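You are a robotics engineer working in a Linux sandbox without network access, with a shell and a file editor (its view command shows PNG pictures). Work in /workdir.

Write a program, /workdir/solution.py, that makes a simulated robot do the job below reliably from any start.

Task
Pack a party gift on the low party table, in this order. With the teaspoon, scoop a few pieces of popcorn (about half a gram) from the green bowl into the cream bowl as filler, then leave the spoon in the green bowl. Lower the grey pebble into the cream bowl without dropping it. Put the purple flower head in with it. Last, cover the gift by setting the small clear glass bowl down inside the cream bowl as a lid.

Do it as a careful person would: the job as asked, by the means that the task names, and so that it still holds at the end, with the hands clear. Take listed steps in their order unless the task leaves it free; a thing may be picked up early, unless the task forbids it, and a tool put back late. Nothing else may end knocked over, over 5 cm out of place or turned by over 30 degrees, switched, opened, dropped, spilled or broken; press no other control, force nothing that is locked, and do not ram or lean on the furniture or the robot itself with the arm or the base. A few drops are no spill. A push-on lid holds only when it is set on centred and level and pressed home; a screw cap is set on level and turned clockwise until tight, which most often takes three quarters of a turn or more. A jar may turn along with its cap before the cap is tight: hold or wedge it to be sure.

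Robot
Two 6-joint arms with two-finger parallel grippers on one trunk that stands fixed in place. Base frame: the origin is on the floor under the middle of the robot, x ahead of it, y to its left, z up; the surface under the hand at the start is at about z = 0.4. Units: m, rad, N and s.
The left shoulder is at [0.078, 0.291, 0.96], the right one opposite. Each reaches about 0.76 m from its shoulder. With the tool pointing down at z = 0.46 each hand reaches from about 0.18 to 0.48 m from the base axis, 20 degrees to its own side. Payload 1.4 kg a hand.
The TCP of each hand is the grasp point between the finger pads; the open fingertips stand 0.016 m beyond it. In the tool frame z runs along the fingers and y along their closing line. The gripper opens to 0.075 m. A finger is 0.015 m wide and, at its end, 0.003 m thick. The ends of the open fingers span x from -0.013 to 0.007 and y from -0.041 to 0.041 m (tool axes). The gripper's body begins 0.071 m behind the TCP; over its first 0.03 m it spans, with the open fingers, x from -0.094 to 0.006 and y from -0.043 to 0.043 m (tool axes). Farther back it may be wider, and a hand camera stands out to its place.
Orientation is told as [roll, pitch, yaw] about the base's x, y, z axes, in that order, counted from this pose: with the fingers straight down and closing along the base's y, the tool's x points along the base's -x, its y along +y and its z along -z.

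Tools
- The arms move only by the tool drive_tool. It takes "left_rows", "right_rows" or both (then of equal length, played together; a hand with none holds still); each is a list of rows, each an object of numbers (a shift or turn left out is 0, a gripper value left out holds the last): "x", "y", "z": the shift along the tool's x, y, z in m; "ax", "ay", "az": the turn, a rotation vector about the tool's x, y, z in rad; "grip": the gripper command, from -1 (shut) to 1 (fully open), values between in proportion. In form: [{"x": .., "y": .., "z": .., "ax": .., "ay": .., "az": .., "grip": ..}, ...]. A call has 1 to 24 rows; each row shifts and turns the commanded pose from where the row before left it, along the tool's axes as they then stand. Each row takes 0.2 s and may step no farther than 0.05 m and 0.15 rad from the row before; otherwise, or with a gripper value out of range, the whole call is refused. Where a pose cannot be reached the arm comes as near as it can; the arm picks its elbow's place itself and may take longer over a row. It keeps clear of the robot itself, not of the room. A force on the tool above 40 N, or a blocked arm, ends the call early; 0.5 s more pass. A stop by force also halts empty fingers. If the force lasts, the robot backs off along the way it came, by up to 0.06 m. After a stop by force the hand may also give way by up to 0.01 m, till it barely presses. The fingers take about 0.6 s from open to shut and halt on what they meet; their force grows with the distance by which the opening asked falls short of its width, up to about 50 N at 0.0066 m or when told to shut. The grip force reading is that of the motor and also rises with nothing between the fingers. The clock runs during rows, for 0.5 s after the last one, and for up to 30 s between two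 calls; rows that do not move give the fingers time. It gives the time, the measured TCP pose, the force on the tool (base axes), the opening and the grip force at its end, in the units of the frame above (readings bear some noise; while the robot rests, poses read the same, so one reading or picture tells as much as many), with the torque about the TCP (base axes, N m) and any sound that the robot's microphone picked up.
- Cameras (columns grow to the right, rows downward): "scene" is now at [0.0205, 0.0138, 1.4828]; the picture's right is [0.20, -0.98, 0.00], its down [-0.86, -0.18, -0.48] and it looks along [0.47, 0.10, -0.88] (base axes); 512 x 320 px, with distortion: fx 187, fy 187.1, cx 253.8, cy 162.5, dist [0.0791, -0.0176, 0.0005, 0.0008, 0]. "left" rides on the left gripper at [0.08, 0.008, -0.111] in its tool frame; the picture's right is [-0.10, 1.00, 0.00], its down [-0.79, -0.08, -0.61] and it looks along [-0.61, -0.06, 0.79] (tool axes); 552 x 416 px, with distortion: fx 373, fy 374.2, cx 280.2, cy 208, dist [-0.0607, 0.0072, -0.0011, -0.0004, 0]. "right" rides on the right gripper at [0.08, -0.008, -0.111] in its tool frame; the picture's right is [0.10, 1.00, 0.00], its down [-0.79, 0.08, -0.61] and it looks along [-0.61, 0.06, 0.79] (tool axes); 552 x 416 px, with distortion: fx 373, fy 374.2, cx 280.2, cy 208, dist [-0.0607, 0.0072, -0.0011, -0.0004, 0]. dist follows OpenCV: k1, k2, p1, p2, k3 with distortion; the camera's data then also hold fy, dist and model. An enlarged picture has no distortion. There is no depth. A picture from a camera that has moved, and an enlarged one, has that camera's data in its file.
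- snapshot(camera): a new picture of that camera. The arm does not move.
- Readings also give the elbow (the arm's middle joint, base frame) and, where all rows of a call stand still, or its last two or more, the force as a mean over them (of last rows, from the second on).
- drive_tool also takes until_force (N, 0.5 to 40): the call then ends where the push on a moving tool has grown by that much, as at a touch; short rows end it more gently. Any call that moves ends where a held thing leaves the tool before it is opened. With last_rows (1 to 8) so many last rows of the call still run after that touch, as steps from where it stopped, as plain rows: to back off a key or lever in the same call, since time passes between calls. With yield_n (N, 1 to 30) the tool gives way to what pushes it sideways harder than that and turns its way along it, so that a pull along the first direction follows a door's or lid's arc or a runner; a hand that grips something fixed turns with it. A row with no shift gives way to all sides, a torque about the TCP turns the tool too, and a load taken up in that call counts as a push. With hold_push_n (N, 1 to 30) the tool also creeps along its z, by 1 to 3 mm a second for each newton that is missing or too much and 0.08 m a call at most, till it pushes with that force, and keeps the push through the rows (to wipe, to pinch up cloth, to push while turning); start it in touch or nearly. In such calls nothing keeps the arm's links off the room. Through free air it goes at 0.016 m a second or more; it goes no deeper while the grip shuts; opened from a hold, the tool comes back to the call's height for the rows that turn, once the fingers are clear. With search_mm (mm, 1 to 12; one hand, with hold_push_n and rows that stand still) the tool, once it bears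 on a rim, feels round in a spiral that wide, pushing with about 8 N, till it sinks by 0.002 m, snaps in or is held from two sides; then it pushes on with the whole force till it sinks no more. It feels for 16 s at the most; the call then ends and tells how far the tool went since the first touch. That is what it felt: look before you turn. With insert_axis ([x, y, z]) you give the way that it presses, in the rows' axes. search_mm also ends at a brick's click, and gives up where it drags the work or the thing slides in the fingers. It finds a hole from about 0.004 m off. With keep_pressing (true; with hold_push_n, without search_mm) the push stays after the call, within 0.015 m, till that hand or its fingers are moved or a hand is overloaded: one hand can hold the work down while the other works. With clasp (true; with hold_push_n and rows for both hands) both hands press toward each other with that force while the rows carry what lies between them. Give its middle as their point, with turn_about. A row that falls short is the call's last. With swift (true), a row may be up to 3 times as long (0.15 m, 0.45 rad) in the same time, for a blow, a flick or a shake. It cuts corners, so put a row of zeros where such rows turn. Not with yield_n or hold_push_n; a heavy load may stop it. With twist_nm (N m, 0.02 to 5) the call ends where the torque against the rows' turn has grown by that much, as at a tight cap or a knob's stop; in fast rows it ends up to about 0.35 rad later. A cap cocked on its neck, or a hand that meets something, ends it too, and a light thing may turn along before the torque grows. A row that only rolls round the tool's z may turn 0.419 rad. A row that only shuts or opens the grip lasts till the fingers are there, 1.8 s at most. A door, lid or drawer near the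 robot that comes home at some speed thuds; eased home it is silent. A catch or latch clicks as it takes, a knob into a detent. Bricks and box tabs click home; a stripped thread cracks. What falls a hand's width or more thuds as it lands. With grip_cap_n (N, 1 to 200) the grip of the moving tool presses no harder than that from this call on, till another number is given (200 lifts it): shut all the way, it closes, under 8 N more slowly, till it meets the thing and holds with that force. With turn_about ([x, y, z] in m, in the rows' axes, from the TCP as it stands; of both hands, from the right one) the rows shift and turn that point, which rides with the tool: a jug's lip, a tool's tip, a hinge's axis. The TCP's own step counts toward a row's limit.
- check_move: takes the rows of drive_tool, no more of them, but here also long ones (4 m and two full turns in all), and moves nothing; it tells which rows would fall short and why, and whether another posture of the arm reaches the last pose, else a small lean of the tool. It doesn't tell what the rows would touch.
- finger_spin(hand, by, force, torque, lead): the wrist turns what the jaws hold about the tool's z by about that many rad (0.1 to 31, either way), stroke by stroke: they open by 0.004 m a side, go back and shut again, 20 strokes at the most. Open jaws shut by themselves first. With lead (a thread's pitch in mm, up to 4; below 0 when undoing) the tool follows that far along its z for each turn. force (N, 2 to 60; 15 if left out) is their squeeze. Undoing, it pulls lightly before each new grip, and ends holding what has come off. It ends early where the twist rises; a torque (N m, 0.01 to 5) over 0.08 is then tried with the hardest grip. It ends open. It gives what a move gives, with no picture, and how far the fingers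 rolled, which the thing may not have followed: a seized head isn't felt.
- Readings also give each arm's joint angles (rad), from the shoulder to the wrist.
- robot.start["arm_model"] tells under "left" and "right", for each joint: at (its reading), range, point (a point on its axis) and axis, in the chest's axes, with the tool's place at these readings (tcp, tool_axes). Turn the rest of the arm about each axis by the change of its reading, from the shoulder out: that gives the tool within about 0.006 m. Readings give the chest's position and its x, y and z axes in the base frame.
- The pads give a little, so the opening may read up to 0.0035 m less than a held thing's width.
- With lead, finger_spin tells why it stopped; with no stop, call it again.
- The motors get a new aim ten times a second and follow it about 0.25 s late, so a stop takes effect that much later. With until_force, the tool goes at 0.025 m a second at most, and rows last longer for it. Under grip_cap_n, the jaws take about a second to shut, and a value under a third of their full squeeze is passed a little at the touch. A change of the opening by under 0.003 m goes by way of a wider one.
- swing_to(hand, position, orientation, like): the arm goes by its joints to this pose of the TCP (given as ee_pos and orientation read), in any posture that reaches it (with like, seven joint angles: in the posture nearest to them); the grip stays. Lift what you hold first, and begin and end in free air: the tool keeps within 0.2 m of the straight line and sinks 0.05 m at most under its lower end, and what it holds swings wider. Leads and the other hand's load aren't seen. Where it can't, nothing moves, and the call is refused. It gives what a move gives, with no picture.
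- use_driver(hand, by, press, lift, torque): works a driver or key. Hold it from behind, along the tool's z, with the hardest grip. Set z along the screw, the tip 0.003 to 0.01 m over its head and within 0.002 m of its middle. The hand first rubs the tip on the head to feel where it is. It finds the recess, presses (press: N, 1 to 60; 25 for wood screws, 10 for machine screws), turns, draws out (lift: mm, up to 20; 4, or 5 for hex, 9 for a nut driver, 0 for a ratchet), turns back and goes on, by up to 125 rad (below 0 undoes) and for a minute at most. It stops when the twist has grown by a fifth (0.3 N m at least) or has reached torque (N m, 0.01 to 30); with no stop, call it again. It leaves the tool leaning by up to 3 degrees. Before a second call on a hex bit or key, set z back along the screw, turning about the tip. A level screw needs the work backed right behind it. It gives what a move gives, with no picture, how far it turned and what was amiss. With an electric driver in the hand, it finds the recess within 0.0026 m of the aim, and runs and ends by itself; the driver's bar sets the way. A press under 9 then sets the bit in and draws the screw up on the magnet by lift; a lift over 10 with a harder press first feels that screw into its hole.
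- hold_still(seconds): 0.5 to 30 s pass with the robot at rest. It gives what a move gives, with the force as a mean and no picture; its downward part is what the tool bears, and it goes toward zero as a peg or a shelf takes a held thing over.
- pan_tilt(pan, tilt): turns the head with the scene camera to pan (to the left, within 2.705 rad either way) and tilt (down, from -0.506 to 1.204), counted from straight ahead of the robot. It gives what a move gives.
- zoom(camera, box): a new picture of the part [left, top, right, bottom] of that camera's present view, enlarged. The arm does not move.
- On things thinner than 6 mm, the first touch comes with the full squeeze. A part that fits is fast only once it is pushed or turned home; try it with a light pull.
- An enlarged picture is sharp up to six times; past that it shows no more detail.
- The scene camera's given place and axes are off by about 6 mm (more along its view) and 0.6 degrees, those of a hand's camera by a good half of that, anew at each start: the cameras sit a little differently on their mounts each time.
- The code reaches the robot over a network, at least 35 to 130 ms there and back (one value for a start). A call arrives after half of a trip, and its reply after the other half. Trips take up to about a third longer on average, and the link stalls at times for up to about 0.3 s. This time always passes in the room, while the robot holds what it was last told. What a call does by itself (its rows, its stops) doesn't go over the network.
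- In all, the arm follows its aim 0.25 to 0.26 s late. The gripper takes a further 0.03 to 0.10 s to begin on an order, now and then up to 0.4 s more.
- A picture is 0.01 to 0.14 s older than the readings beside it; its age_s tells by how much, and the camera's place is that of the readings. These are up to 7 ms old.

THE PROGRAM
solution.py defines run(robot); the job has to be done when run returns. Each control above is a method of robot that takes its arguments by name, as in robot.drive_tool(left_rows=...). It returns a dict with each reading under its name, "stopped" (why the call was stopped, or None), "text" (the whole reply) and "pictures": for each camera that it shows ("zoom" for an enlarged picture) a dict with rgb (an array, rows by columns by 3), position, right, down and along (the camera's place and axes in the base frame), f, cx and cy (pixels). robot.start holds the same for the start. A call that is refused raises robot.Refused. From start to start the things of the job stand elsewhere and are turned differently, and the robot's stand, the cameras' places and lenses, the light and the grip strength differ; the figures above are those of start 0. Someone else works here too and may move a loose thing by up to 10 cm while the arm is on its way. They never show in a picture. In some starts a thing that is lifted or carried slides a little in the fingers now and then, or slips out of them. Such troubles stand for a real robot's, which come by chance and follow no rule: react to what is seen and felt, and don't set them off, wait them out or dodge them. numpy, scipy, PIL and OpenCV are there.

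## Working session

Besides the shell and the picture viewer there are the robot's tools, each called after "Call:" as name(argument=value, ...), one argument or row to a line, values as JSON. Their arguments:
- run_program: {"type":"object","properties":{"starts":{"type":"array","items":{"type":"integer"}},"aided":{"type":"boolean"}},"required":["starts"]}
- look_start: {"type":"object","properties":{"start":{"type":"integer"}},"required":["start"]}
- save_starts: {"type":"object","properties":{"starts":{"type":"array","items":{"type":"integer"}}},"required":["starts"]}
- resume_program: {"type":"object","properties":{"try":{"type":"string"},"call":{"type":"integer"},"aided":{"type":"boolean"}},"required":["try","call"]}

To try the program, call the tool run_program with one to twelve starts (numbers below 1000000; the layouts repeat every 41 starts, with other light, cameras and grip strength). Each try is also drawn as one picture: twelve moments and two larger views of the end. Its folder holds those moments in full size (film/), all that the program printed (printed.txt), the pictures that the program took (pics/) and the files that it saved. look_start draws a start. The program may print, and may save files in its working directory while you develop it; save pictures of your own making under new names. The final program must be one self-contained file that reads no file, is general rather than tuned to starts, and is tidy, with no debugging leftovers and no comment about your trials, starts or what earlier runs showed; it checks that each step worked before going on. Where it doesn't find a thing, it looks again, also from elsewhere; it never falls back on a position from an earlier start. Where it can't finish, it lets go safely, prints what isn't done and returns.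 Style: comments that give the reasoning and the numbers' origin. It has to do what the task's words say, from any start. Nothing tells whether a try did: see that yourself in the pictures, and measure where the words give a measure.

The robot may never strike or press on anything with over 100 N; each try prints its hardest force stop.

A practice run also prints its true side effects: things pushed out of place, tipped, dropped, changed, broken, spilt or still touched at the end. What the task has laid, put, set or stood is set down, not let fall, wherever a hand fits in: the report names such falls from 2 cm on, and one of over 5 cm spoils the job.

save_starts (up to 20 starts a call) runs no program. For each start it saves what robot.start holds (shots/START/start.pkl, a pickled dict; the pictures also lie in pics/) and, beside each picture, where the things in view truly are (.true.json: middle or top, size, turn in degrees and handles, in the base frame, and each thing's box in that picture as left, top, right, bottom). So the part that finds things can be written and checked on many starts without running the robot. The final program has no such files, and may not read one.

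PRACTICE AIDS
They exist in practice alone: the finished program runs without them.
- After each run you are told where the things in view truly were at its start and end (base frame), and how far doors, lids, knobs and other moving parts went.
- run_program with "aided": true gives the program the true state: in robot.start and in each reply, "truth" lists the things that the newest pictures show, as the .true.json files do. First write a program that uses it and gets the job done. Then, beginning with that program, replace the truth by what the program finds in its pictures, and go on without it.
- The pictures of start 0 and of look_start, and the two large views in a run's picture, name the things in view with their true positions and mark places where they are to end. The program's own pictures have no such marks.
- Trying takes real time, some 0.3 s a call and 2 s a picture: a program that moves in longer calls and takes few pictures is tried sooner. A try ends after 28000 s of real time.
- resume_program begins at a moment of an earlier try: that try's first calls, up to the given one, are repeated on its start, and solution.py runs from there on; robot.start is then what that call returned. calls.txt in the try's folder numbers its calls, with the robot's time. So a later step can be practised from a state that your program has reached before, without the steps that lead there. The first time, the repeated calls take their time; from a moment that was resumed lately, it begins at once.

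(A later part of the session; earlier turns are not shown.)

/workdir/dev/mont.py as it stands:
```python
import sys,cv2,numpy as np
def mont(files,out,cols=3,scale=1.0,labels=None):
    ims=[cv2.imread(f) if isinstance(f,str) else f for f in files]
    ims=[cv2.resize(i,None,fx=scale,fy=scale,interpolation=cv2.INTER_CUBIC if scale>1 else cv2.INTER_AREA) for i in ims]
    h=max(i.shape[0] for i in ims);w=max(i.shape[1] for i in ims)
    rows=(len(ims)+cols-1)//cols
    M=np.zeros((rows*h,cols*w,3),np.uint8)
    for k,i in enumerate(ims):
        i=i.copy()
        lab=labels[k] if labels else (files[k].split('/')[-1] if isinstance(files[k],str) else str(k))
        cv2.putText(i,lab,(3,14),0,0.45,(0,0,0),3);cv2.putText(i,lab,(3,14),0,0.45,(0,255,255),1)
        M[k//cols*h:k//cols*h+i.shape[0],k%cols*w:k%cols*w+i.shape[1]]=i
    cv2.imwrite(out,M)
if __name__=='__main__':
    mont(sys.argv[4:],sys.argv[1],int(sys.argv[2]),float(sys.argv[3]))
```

```bash
cd /workdir/runs/004_start0; ls -R . | head -80; cat calls.txt; cut -c1-900 printed.txt | head -150
```

```text
.:
calls.txt
film
film.png
pics
printed.txt
solution.py

./film:
00_0s.png
01_0s.png
02_1s.png
03_1s.png
04_1s.png
05_1s.png
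06_6s.png
07_6s.png
08_6s.png
09_6s.png
10_7s.png
11_7s.png

./pics:
000_left.json
000_left.png
000_right.json
000_right.png
000_scene.json
000_scene.png
002_scene.json
002_scene.png
003_zoom.json
003_zoom.png
004_zoom.json
004_zoom.png
005_zoom.json
005_zoom.png
010_right.json
010_right.png
011_zoom.json
011_zoom.png
012_right.json
012_right.png
013_zoom.json
013_zoom.png
014_left.json
014_left.png
015_zoom.json
015_zoom.png
016_left.json
016_left.png
017_zoom.json
017_zoom.png
1 1.2 s pan_tilt
2 1.2 s snapshot
3 1.3 s zoom
4 1.3 s zoom
5 1.4 s zoom
6 3.2 s drive_tool
7 4.9 s drive_tool
8 6.5 s hold_still
9 6.5 s snapshot
10 6.6 s zoom
11 6.6 s snapshot
12 6.7 s zoom
13 6.7 s snapshot
14 6.8 s zoom
15 6.8 s snapshot
16 6.9 s zoom
17 6.9 s check_move
['stopped', 'text', 'time_s', 'left_ee_pos', 'left_orientation', 'left_ft_force', 'left_torque', 'left_grip_width', 'left_gripper_force', 'left_joint angles', 'left_elbow', 'right_ee_pos', 'right_orientation', 'right_ft_force', 'right_torque', 'right_grip_width', 'right_gripper_force', 'right_joint angles', 'right_elbow', 'chest position', 'chest axes', 'head pan, tilt', 'truth', 'pictures', 'arm_model']
['Refused', 'start']
[{'name': 'teaspoon', 'centre': [0.565, -0.366, 0.407], 'size': [0.14, 0.029, 0.014], 'yaw': -56.0, 'tilt': 0, 'foot_top_z': [0.4, 0.414], 'handles': [[0.554, -0.35, 0.407]]}, {'name': 'snack bowl', 'centre': [0.381, -0.201, 0.431], 'size': [0.144, 0.14, 0.061], 'yaw': -22.0, 'tilt': 0, 'foot_top_z': [0.4, 0.461]}, {'name': 'snack bowl', 'centre': [0.445, -0.019, 0.431], 'size': [0.144, 0.14, 0.061], 'yaw': 3.0, 'tilt': 0, 'foot_top_z': [0.4, 0.461]}, {'name': 'painted pebble', 'centre': [0.491, 0.139, 0.416], 'size': [0.063, 0.041, 0.023], 'yaw': 180.0, 'tilt': 0, 'foot_top_z': [0.405, 0.428]}, {'name':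 'fresh flower head', 'centre': [0.463, 0.27, 0.406], 'size': [0.048, 0.048, 0.012], 'yaw': -59.0, 'tilt': 0, 'foot_top_z': [0.4, 0.412]}, {'name': 'glass rinse bowl', 'centre': [0.49, 0.14, 0.42], 'size': [0.126, 0.12, 0.04], 'yaw': 180.0, 'tilt': 0, 'foot_top_z': [0.4, 0.44]}, {'name': 
1.9146318435668945 [] time_s: 1.2
left_ee_pos: [0.3751, 0.1296, 0.7386]
left_orientation: [0.002, -0.011, -0.004]
left_ft_force: [-0.7, 0.3, 0.2]
left_torque: [-0.04, 0.02, -0.02]
left_grip_width: 0.0751
left_gripper_force: 0.1
left_joint angles: [0.447, 0.787, 0.0, 1.749, 0.599, 1.578, 0.443]
left_elbow: [0.2469, 0.2109, 1.1461]
right_ee_pos: [0.4542, -0.2903, 0.6961]
right_orientation: [0.007, -0.005, 0.0]
right_ft_force: [0.3, -0.7, 0.6]
right_torque: [-0.01, 0.02, 0.0]
right_grip_width: 0.0751
right_gripper_force: 0.0
right_joint angles: [0.019, 1.014, 0.0, 1.499, 0.623, 1.564, 0.021]
right_elbow: [0.304, -0.295, 1.1]
chest position: [-0.0001, 0.0002, 0.96]
chest axes: [[1.0, 0.0, 0.0], [0.0, 1.0, 0.0], [0.0, 0.0, 1.0]]
head pan, tilt: [0.002, 1.15]
1.4254133701324463 ['scene'] taken
0.9504761695861816 {'position': array([1.5900e-02, 1.0000e-04, 1.4777e+00]), 'right': array([ 0.0012, -1.    ,  0.    ]), 'down': array([-0.9128, -0.0011, -0.4084]), 'along': array([ 4.084e-01,  5.000e-04, -9.128e-01]), 'f': 1499.9, 'cx': -14.2, 'cy': 29.8, 'age_s': 0.021, 'rgb': (320, 512, 3)} 8.02 times; it has an f, cx and cy of its own
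0.7969253063201904 {'position': array([1.5900e-02, 1.0000e-04, 1.4777e+00]), 'right': array([ 0.0011, -1.    ,  0.    ]), 'down': array([-0.9128, -0.001 , -0.4084]), 'along': array([ 4.084e-01,  5.000e-04, -9.128e-01]), 'f': 1502.9, 'cx': -199.7, 'cy': 239.9, 'age_s': 0.037, 'rgb': (320, 512, 3)} 8.04 times; it has an f, cx and cy of its own
1.012725591659546 {'position': array([1.5900e-02, 1.0000e-04, 1.4777e+00]), 'right': array([ 0.0011, -1.    ,  0.    ]), 'down': array([-0.9128, -0.001 , -0.4084]), 'along': array([ 4.084e-01,  5.000e-04, -9.128e-01]), 'f': 1499.9, 'cx': 512.9, 'cy': 149.6, 'age_s': 0.021, 'rgb': (320, 512, 3)} 8.02 times; it has an f, cx and cy of its own
2.9661645889282227 [] time_s: 3.2
left_ee_pos: [0.3771, 0.128, 0.5916]
left_orientation: [0.002, -0.011, -0.004]
left_ft_force: [-4.4, 2.8, 5.4]
left_torque: [0.03, 0.06, -0.07]
left_grip_width: 0.0751
left_gripper_force: 0.0
left_joint angles: [0.449, 1.227, 0.0, 1.618, 0.288, 1.578, 0.443]
left_elbow: [0.302, 0.1841, 1.0491]
right_ee_pos: [0.3386, -0.1971, 0.5795]
right_orientation: [0.015, -0.012, 0.004]
right_ft_force: [0.6, 0.3, 2.4]
right_torque: [0.01, 0.04, 0.06]
right_grip_width: 0.0751
right_gripper_force: 0.0
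right_joint angles: [0.304, 1.173, 0.0, 1.922, 0.03, 1.56, 0.3]
right_elbow: [0.3109, -0.2208, 1.062]
left joints allow a turn about the tool's z of: [2.618, -1.571]
right joints allow a turn about the tool's z of: [1.745, -2.443]
chest position: [-0.0001, 0.0002, 0.96]
chest axes: [[1.0, 0.0, 0.0], [0.0, 1.0, 0.0], [0.0, 0.0, 1.0]]
head pan, tilt: [0.002, 1.15]
2.441070795059204 [] time_s: 4.9
left_ee_pos: [0.3774, 0.1285, 0.5916]
left_orientation: [0.002, -0.011, -0.002]
left_ft_force: [-2.9, 0.4, 3.1]
left_mean force: [-2.64, 1.33, 2.67]
left_torque: [0.02, -0.02, 0.04]
left_grip_width: 0.0751
left_gripper_force: 0.1
left_joint angles: [0.447, 1.227, 0.0, 1.618, 0.288, 1.578, 0.443]
left_elbow: [0.302, 0.1841, 1.0491]
right_ee_pos: [0.3383, -0.197, 0.5796]
right_orientation: [0.015, -0.012, 0.004]
right_ft_force: [-0.5, 0.0, 1.8]
right_mean force: [0.19, -0.23, 1.85]
right_torque: [0.05, 0.05, 0.05]
right_grip_width: 0.0751
right_gripper_force: 0.0
right_joint angles: [0.304, 1.173, 0.0, 1.923, 0.03, 1.559, 0.3]
right_elbow: [0.3109, -0.2208, 1.062]
right joints allow a turn about the tool's z of: [1.745, -2.443]
chest position: [-0.0001, 0.0002, 0.96]
chest axes: [[1.0, 0.0, 0.0], [0.0, 1.0, 0.0], [0.0, 0.0, 1.0]]
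head pan, tilt: [0.002, 1.15]
2.1439106464385986 [] time_s: 6.5
left_ee_pos: [0.3775, 0.1285, 0.5916]
left_orientation: [0.002, -0.012, -0.001]
left_ft_force: [-3.5, 1.5, 2.4]
left_mean force: [-2.44, 0.86, 2.48]
left_torque: [0.01, 0.02, 0.02]
left_grip_width: 0.0751
left_gripper_force: 0.1
left_joint angles: [0.447, 1.227, 0.0, 1.618, 0.288, 1.578, 0.443]
left_elbow: [0.302, 0.1841, 1.0491]
right_ee_pos: [0.3382, -0.1971, 0.5795]
right_orientation: [0.015, -0.012, 0.004]
right_ft_force: [-0.1, 0.2, 2.2]
right_mean force: [0.2, -0.17, 1.75]
right_torque: [0.04, 0.09, 0.07]
right_grip_width: 0.0751
right_gripper_force: 0.1
right_joint angles: [0.304, 1.173, 0.0, 1.923, 0.03, 1.559, 0.3]
right_elbow: [0.3109, -0.2208, 1.062]
chest position: [-0.0001, 0.0002, 0.96]
chest axes: [[1.0, 0.0, 0.0], [0.0, 1.0, 0.0], [0.0, 0.0, 1.0]]
head pan, tilt: [0.002, 1.15]
1.3611509799957275 {'position': array([ 0.258 , -0.2074,  0.6894]), 'right': array([-0.1026,  0.9946,  0.0145]), 'down': array([0.7798, 0.0714, 0.622 ]), 'along': array([ 0.6176,  0.0751, -0.7829]), 'f': 919.9, 'cx': 305.8, 'cy': 427.9, 'age_s': 0.034, 'rgb': (417, 552, 3)}
0.9280176162719727 {'position': array([ 0.258 , -0.2074,  0.6894]), 'right': array([-0.1026,  0.9946,  0.0145]), 'down': array([0.7798, 0.0714, 0.622 ]), 'along': array([ 0.6176,  0.0751, -0.783 ]), 'f': 887.8, 'cx': 695.4, 'cy': 87.4, 'age_s': 0.045, 'rgb': (417, 552, 3)}
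1.3795287609100342 {'position': array([0.2962, 0.1355, 0.7008]), 'right': array([0.0989, 0.9951, 0.0027]), 'down': array([ 0.78  , -0.0792,  0.6207]), 'along': array([ 0.6179, -0.0593, -0.784 ]), 'f': 925.9, 'cx': 212.0, 'cy': 273.4, 'age_s': 0.043, 'rgb': (417, 552, 3)}
0.9493546485900879 {'position': array([0.2962, 0.1355, 0.7008]), 'right': array([0.0989, 0.9951, 0.0027]), 'down': array([ 0.78  , -0.0792,  0.6207]), 'along': array([ 0.618 , -0.0593, -0.784 ]), 'f': 889.7, 'cx': -119.1, 'cy': 366.9, 'age_s': 0.044, 'rgb': (417, 552, 3)}
{'stopped': None, 'text': 'left hand would fall short: row 1 (row 1: the arm is stretched; short by 0.121 m and 0.0 rad; no clear posture reaches the last pose from here)', 'left hand would fall short': 'row 1 (row 1: the arm is stretched; short by 0.121 m and 0.0 rad; no clear posture reaches the last pose from here)', 'truth': [{'name': 'teaspoon', 'centre': [0.565, -0.366, 0.407], 'size': [0.14, 0.029, 0.014], 'yaw': -56.0, 'tilt': 0, 'foot_top_z': [0.4, 0.414], 'handles': [[0.554, -0.35, 0.407]]}, {'name': 'snack bowl', 'centre': [0.381, -0.201, 0.431], 'size': [0.144, 0.14, 0.061], 'yaw': -22.0, 'tilt': 0, 'foot_top_z': [0.4, 0.461]}, {'name': 'snack bowl', 'centre': [0.445, -0.019, 0.431], 'size': [0.144, 0.14, 0.061], 'yaw': 3.0, 'tilt': 0, 'foot_top_z': [0.4, 0.461]}, {'name': 'painted pebble', 'centre': [0.491, 0.139, 0.416], 'size': [0.063, 0.041, 0.023], 'yaw': 180.0, 'tilt': 
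[{'name': 'teaspoon', 'centre': [0.565, -0.366, 0.407], 'size': [0.14, 0.029, 0.014], 'yaw': -56.0, 'tilt': 0, 'foot_top_z': [0.4, 0.414], 'handles': [[0.554, -0.35, 0.407]]}, {'name': 'snack bowl', 'centre': [0.381, -0.201, 0.431], 'size': [0.144, 0.14, 0.061], 'yaw': -22.0, 'tilt': 0, 'foot_top_z': [0.4, 0.461]}, {'name': 'snack bowl', 'centre': [0.445, -0.019, 0.431], 'size': [0.144, 0.14, 0.061], 'yaw': 3.0, 'tilt': 0, 'foot_top_z': [0.4, 0.461]}, {'name': 'painted pebble', 'centre': [0.491, 0.139, 0.416], 'size': [0.063, 0.041, 0.023], 'yaw': 180.0, 'tilt': 0, 'foot_top_z': [0.405, 0.428]}, {'name': 'fresh flower head', 'centre': [0.463, 0.27, 0.406], 'size': [0.048, 0.048, 0.012], 'yaw': -59.0, 'tilt': 0, 'foot_top_z': [0.4, 0.412]}, {'name': 'glass rinse bowl', 'centre': [0.49, 0.14, 0.42], 'size': [0.126, 0.12, 0.04], 'yaw': 180.0, 'tilt': 0, 'foot_top_z': [0.4, 0.44]}, {'name': 
```

View /workdir/runs/004_start0/film.png

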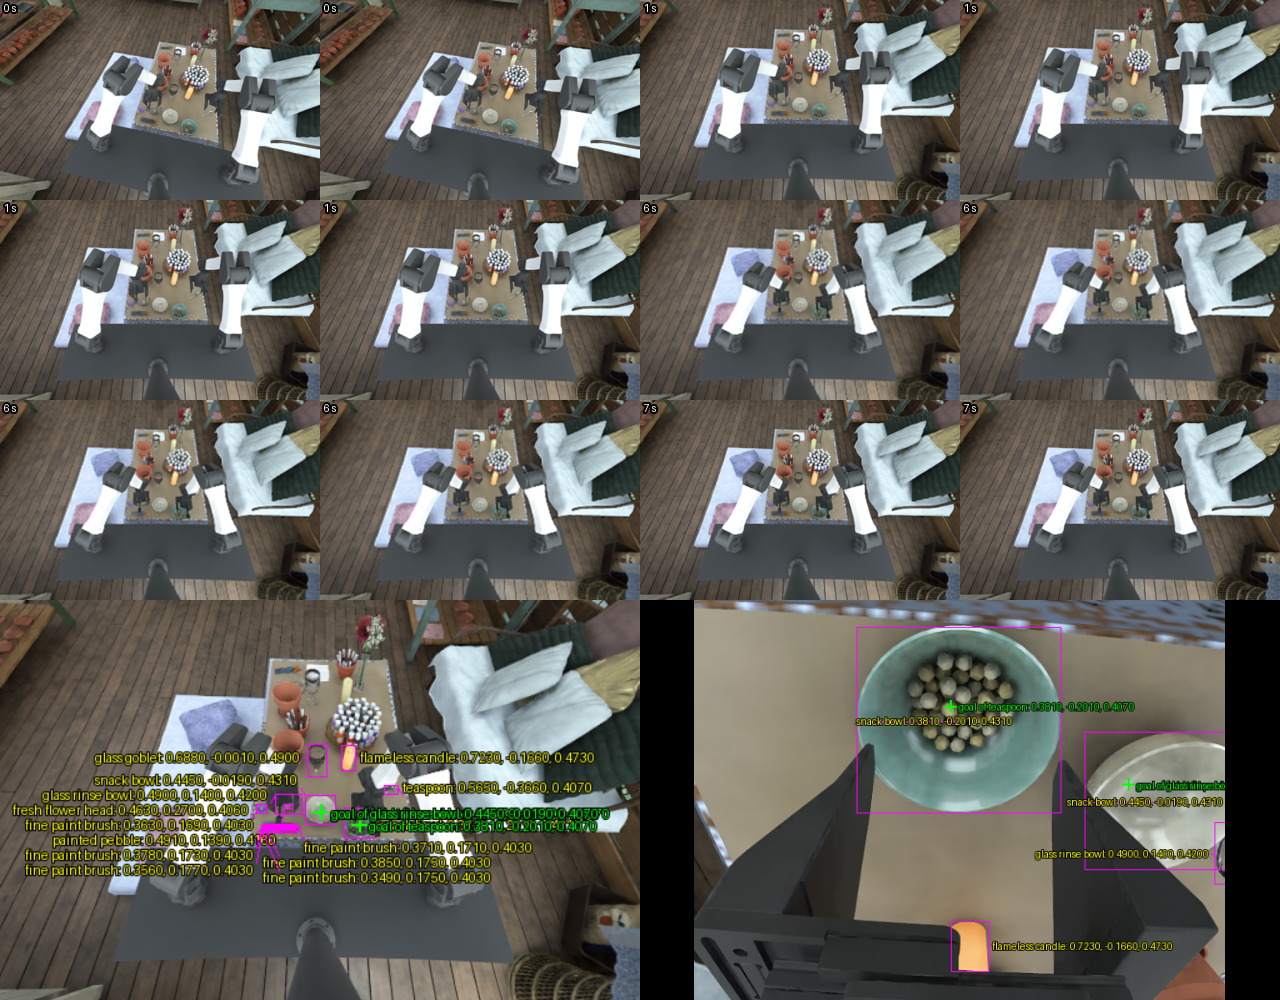

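```bash
cd /workdir/runs/004_start0/pics; python3 /workdir/dev/mont.py /tmp/m.png 3 1 003_zoom.png 004_zoom.png 005_zoom.png 011_zoom.png 013_zoom.png 015_zoom.png 017_zoom.png 014_left.png 010_right.png
```

```text
(no output)
```

View /tmp/m.png

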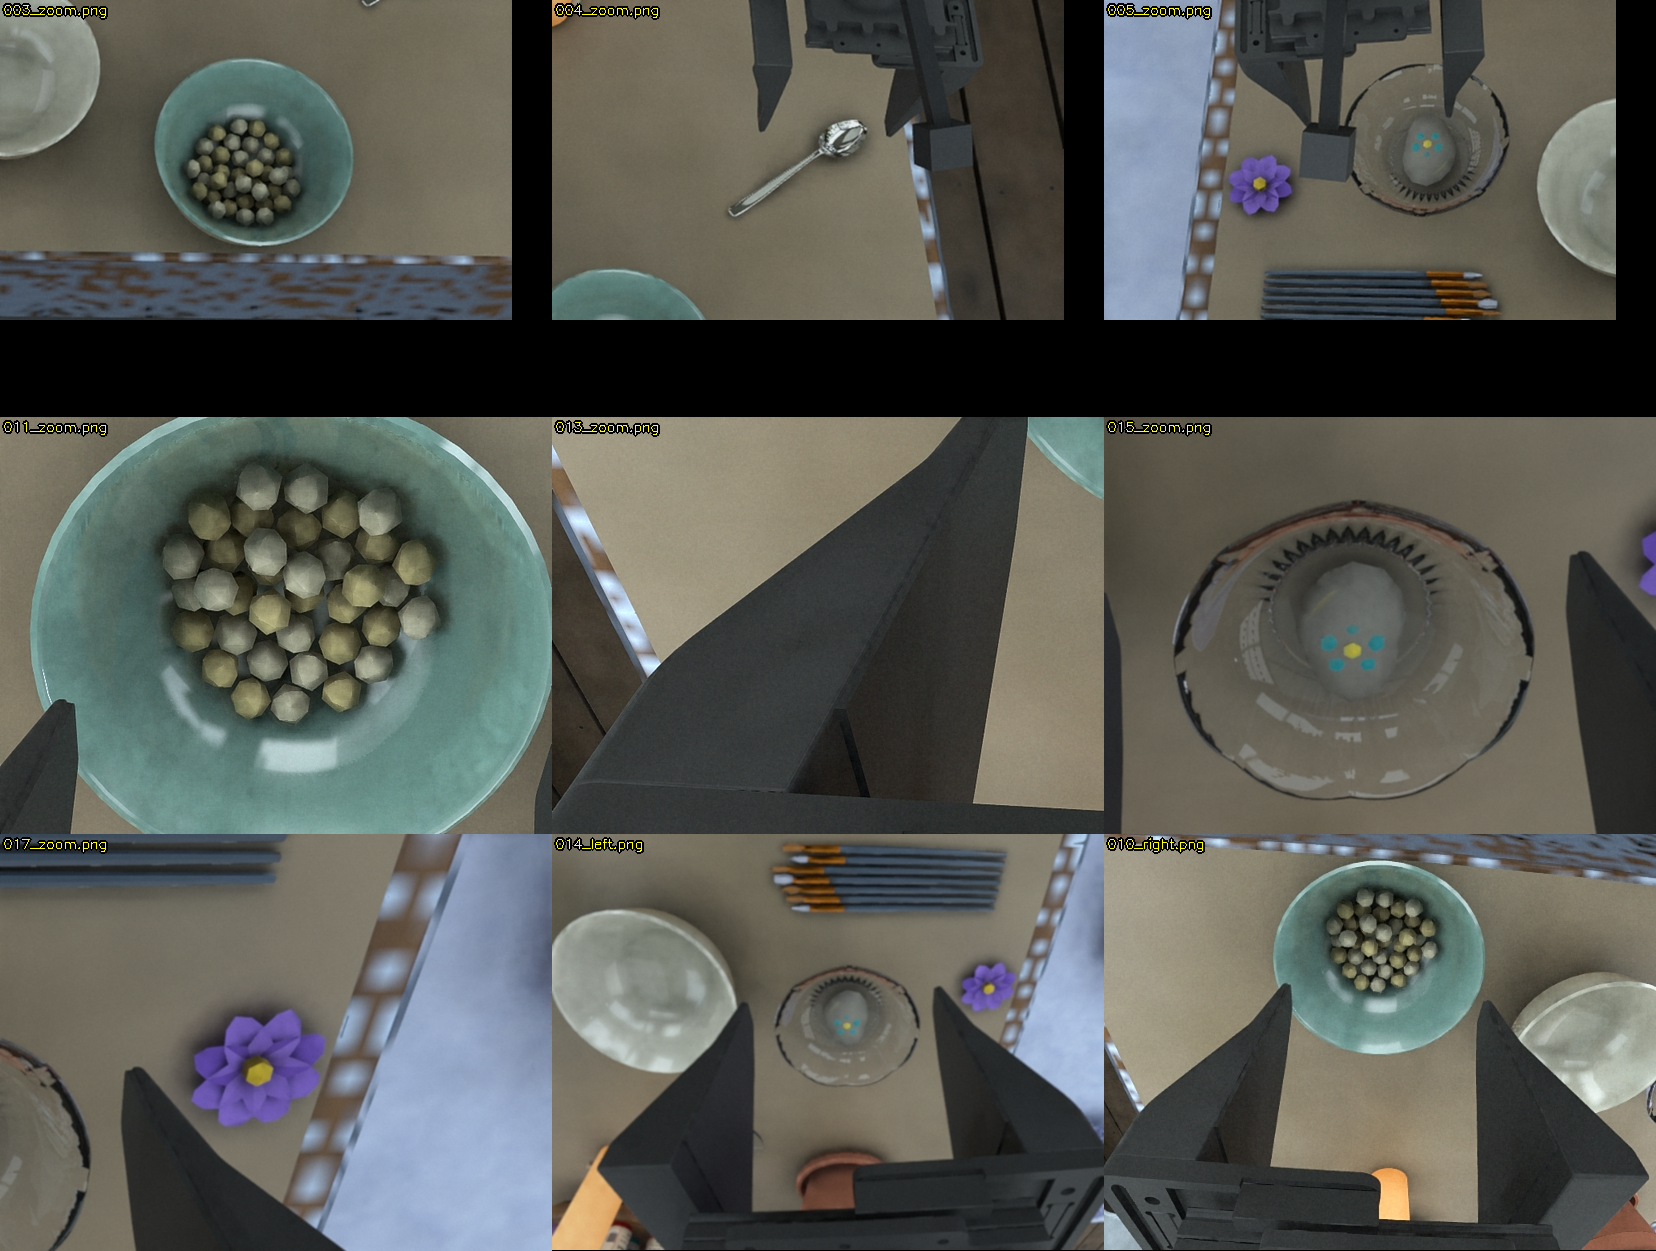

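```bash
mkdir -p /workdir/dev && cd /workdir && cat > dev/base0.py <<'E'
import time, pickle, numpy as np
from scipy.spatial.transform import Rotation as Rot
DOWN=np.diag([-1.,1.,-1.])
def rv(v): return Rot.from_rotvec(np.asarray(v,float)).as_matrix()
def lg(R): return Rot.from_matrix(R).as_rotvec()
def Rx(a): return rv([a,0,0])
def Ry(a): return rv([0,a,0])
def Rz(a): return rv([0,0,a])
def ori(r,side): return Rot.from_euler('xyz',r[side+'_orientation']).as_matrix()@DOWN
def tool(az,lean,spin=0.): return Rz(az)@Ry(-lean)@Rz(spin)@DOWN
class Kin:
    def __init__(s,start,side):
        m=start['arm_model'][side]
        C=np.array(start['chest axes']).T; c=np.array(start['chest position'])
        at=np.array(m['at']); s.rng=np.array(m['range'])
        pt=np.array(m['point'])@C.T+c; ax=np.array(m['axis'])@C.T
        s.ref=np.array([0,np.pi/2,0,np.pi/2,0,np.pi/2,0])
        R=np.eye(3);t=np.zeros(3);P=[];A=[]
        for i in range(7):
            P.append(R@pt[i]+t);A.append(R@ax[i])
            if i==2: continue
            Ri=rv(ax[i]/np.linalg.norm(ax[i])*(s.ref[i]-at[i])); t=t+R@(pt[i]-Ri@pt[i]); R=R@Ri
        s.P=np.array(P);s.A=np.round(A); s.tcp=R@(C@np.array(m['tcp'])+c)+t
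        s.W=np.array([s.P[6,0],s.P[0,1],s.P[5,2]])
    def fk(s,q):
        R=np.eye(3);t=np.zeros(3)
        for i in (0,1,3,4,5,6):
            Ri=rv(s.A[i]*(q[i]-s.ref[i])); t=t+R@(s.P[i]-Ri@s.P[i]); R=R@Ri
        return R@s.tcp+t,R@DOWN
    def ik(s,p,R):
        M=R@DOWN; W=p+M@(s.W-s.tcp)
        az=np.arctan2(W[1]-s.P[0,1],W[0]-s.P[0,0]); N=Rz(-az)@M
        b=np.arcsin(-N[1,2]);a4=np.arctan2(N[0,2],N[2,2]);c=np.arctan2(N[1,0],N[1,1])
        w=Rz(-az)@(W-s.P[0])+s.P[0]-Ry(a4)@(s.W-s.P[4])-s.P[1]
        u=s.P[3]-s.P[1];f=s.P[4]-s.P[3]
        l1=np.hypot(u[0],u[2]);l2=np.hypot(f[0],f[2]);d=np.hypot(w[0],w[2])
        cb=(d*d-l1*l1-l2*l2)/(2*l1*l2)
        if abs(cb)>1: return None
        bend=np.arccos(cb); a2=np.arctan2(-w[2],w[0])-np.arctan2(l2*np.sin(bend),l1+l2*cb)
        a3=a2+bend-np.arctan2(-f[2],f[0])
        return s.ref+np.array([az*s.A[0,2],a2,0,a3-a2,a4-a3,b*s.A[5,0],c*s.A[6,2]])
    def margin(s,p,R):
        q=s.ik(p,R)
        if q is None: return -1
        m=np.minimum(q-s.rng[:,0],s.rng[:,1]-q); m[2]=9
        return m.min()
class Bot:
    def __init__(s,robot):
        s.robot=robot; s.r=robot.start; s.log=[]
        s.kin={h:Kin(robot.start,h) for h in('left','right')}
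        s.cmd={h:s.meas(h) for h in s.kin}
    def meas(s,h): return np.array(s.r[h+'_ee_pos']),ori(s.r,h)
    def rows(s,h,p,R,n):
        p0,R0=s.cmd[h]; w=lg(R0.T@R)/n; out=[]; Rk=R0
        for k in range(n):
            d=Rk.T@(p-p0)/n; Rk=Rk@rv(w)
            out.append(dict(zip(('x','y','z','ax','ay','az'),map(float,[*d,*w]))))
        return out
    def go(s,step=0.03,turn=0.12,grip=None,kw={},**T):
        n=1
        for h,(p,R) in T.items():
            n=max(n,int(np.ceil(np.linalg.norm(p-s.cmd[h][0])/step)),int(np.ceil(np.linalg.norm(lg(s.cmd[h][1].T@R))/turn)))
        rows={h:s.rows(h,np.array(p),R,n) for h,(p,R) in T.items()}
        if grip is not None:
            for h in rows: rows[h][0]['grip']=grip
        for i in range(0,n,24):
            s.r=s.robot.drive_tool(**{h+'_rows':r[i:i+24] for h,r in rows.items()},**kw)
            if s.r['stopped']: print('STOP',s.r['stopped']); break
        for h,(p,R) in T.items():
            s.cmd[h]=(np.array(p),R); pm,Rm=s.meas(h)
            print(h[0],'t',s.r['time_s'],'cmd',np.round(p,4),'err mm',np.round((pm-p)*1000,1),'deg',np.round(np.degrees(lg(Rm@R.T)),1),'F',s.r[h+'_ft_force'],'w',s.r[h+'_grip_width'])
        s.log.append(('go',{k:v for k,v in s.r.items() if k not in('text','pictures')},dict(s.cmd)))
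    def snap(s,cam,tag=''):
        r=s.robot.snapshot(camera=cam); s.log.append(('snap',cam,tag,r['pictures'][cam],{k:v for k,v in s.r.items() if k not in('text','pictures')},r.get('truth'))); return r['pictures'][cam]
    def zoom(s,cam,box,tag=''):
        r=s.robot.zoom(camera=cam,box=[float(b) for b in box]); s.log.append(('zoom',cam,tag,r['pictures']['zoom'],{k:v for k,v in s.r.items() if k not in('text','pictures')},r.get('truth'))); return r['pictures']['zoom']
    def save(s): pickle.dump((s.robot.start,s.log),open('log.pkl','wb'))
def proj(pic,P):
    d=np.array(P)-pic['position']; x=d@pic['right']/(d@pic['along']); y=d@pic['down']/(d@pic['along'])
    k=pic.get('dist',np.zeros(5)); r2=x*x+y*y; s=1+k[0]*r2+k[1]*r2*r2
    return pic['cx']+pic['f']*x*s, pic['cy']+pic.get('fy',pic['f'])*y*s
def find(truth,name): return sorted([t for t in truth if t['name']==name],key=lambda t:t['centre'][1])
E
cat > dev/exp1.py <<'E'
def run(robot):
    b=Bot(robot); T=robot.start['truth']; rng=np.random.default_rng(0)
    green,cream=[np.array(t['centre']) for t in find(T,'snack bowl')]; glass=np.array(find(T,'glass rinse bowl')[0]['centre'])
    b.go(left=(np.array([.33,.45,.72]),tool(0,0)),right=(np.array([.33,-.5,.72]),tool(0,0)))
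    b.r=robot.pan_tilt(pan=0.0,tilt=1.15)
    pic=b.snap('scene')
    for P in (green,cream,glass,find(T,'teaspoon')[0]['centre']):
        u,v=proj(pic,P); b.zoom('scene',[u-40,v-25,u+40,v+25])
    mid={'right':(green+cream)/2,'left':(cream+glass)/2}
    for h in ('right','left'):
        k=b.kin[h]; n=0
        home=b.cmd[h]
        while n<14:
            az=np.arctan2(mid[h][1]-k.P[0,1],mid[h][0]-k.P[0,0])
            R=rv(np.r_[rng.normal(0,.15,2),0])@tool(az+rng.normal(0,.2),rng.uniform(-.3,.5),rng.choice([0,0,1,-1])*rng.uniform(.5,1.6))
            look=R@np.array([-0.42,0,0.9]); look/=np.linalg.norm(look)
            cam=mid[h]-look*rng.uniform(.27,.38); p=cam-R@np.array([.08,0,-.111])
            if p[2]<0.52 or cam[2]<0.58 or k.margin(p,R)<.1 or p[0]>.52: continue
            if any(k.margin(b.cmd[h][0]+(p-b.cmd[h][0])*a,b.cmd[h][1]@rv(a*lg(b.cmd[h][1].T@R)))<.05 for a in np.linspace(0,1,10)): continue
            n+=1
            b.go(**{h:(p,R)}); b.snap(h)
            print('   q cmd',np.round(k.ik(p,R),3),'dq',np.round(np.array(b.r[h+'_joint angles'])-k.ik(p,R),3))
            if n in(3,9):
                for d in ([.01,0,0],[-.01,0,0],[0,.01,0],[0,-.01,0]):
                    b.go(**{h:(p+d,R)}); b.snap(h,'small')
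        b.go(**{h:home})
    b.save()
E
cat dev/base0.py dev/exp1.py > solution.py; python3 - <<'E'
import sys; sys.path.insert(0,'/workdir/dev')
from base0 import *
st=pickle.load(open('/workdir/shots/0/start.pkl','rb')); st2=pickle.load(open('/workdir/shots/7/start.pkl','rb'))
for h in('left','right'):
    k=Kin(st,h); q=np.array(st2[h+'_joint angles']); p,R=k.fk(q); print(p,st2[h+'_ee_pos'],lg(R@ori(st2,h).T),k.ik(p,R)-q)
    q=q+[.3,.2,0,-.1,.4,.5,-1]; print(k.ik(*k.fk(q))-q)
E
```

```text
[0.44255474 0.23454107 0.71274329] [0.443, 0.234, 0.7126] [1.40828287e-03 1.35030743e-03 7.34677657e-06] [ 3.57905511e-06 -5.57204476e-06  0.00000000e+00  6.89379076e-05
 -6.33400803e-05  1.64372564e-08  3.57911023e-06]
[ 1.51626602e-04  3.70516118e-04  0.00000000e+00 -8.70526122e-04
  5.74130207e-04 -7.20867239e-05  1.52603850e-04]
[ 0.37121537 -0.12847955  0.70262014] [0.3715, -0.1288, 0.7026] [-0.00031022 -0.00101425  0.00200449] [-3.04450021e-05  2.71438362e-05  0.00000000e+00 -1.93373432e-04
  1.66436511e-04  1.03739618e-07 -3.04455284e-05]
[-9.27740582e-05 -2.57510907e-04  0.00000000e+00  6.14588946e-04
 -4.00761616e-04  4.47536347e-05 -9.22626303e-05]
```

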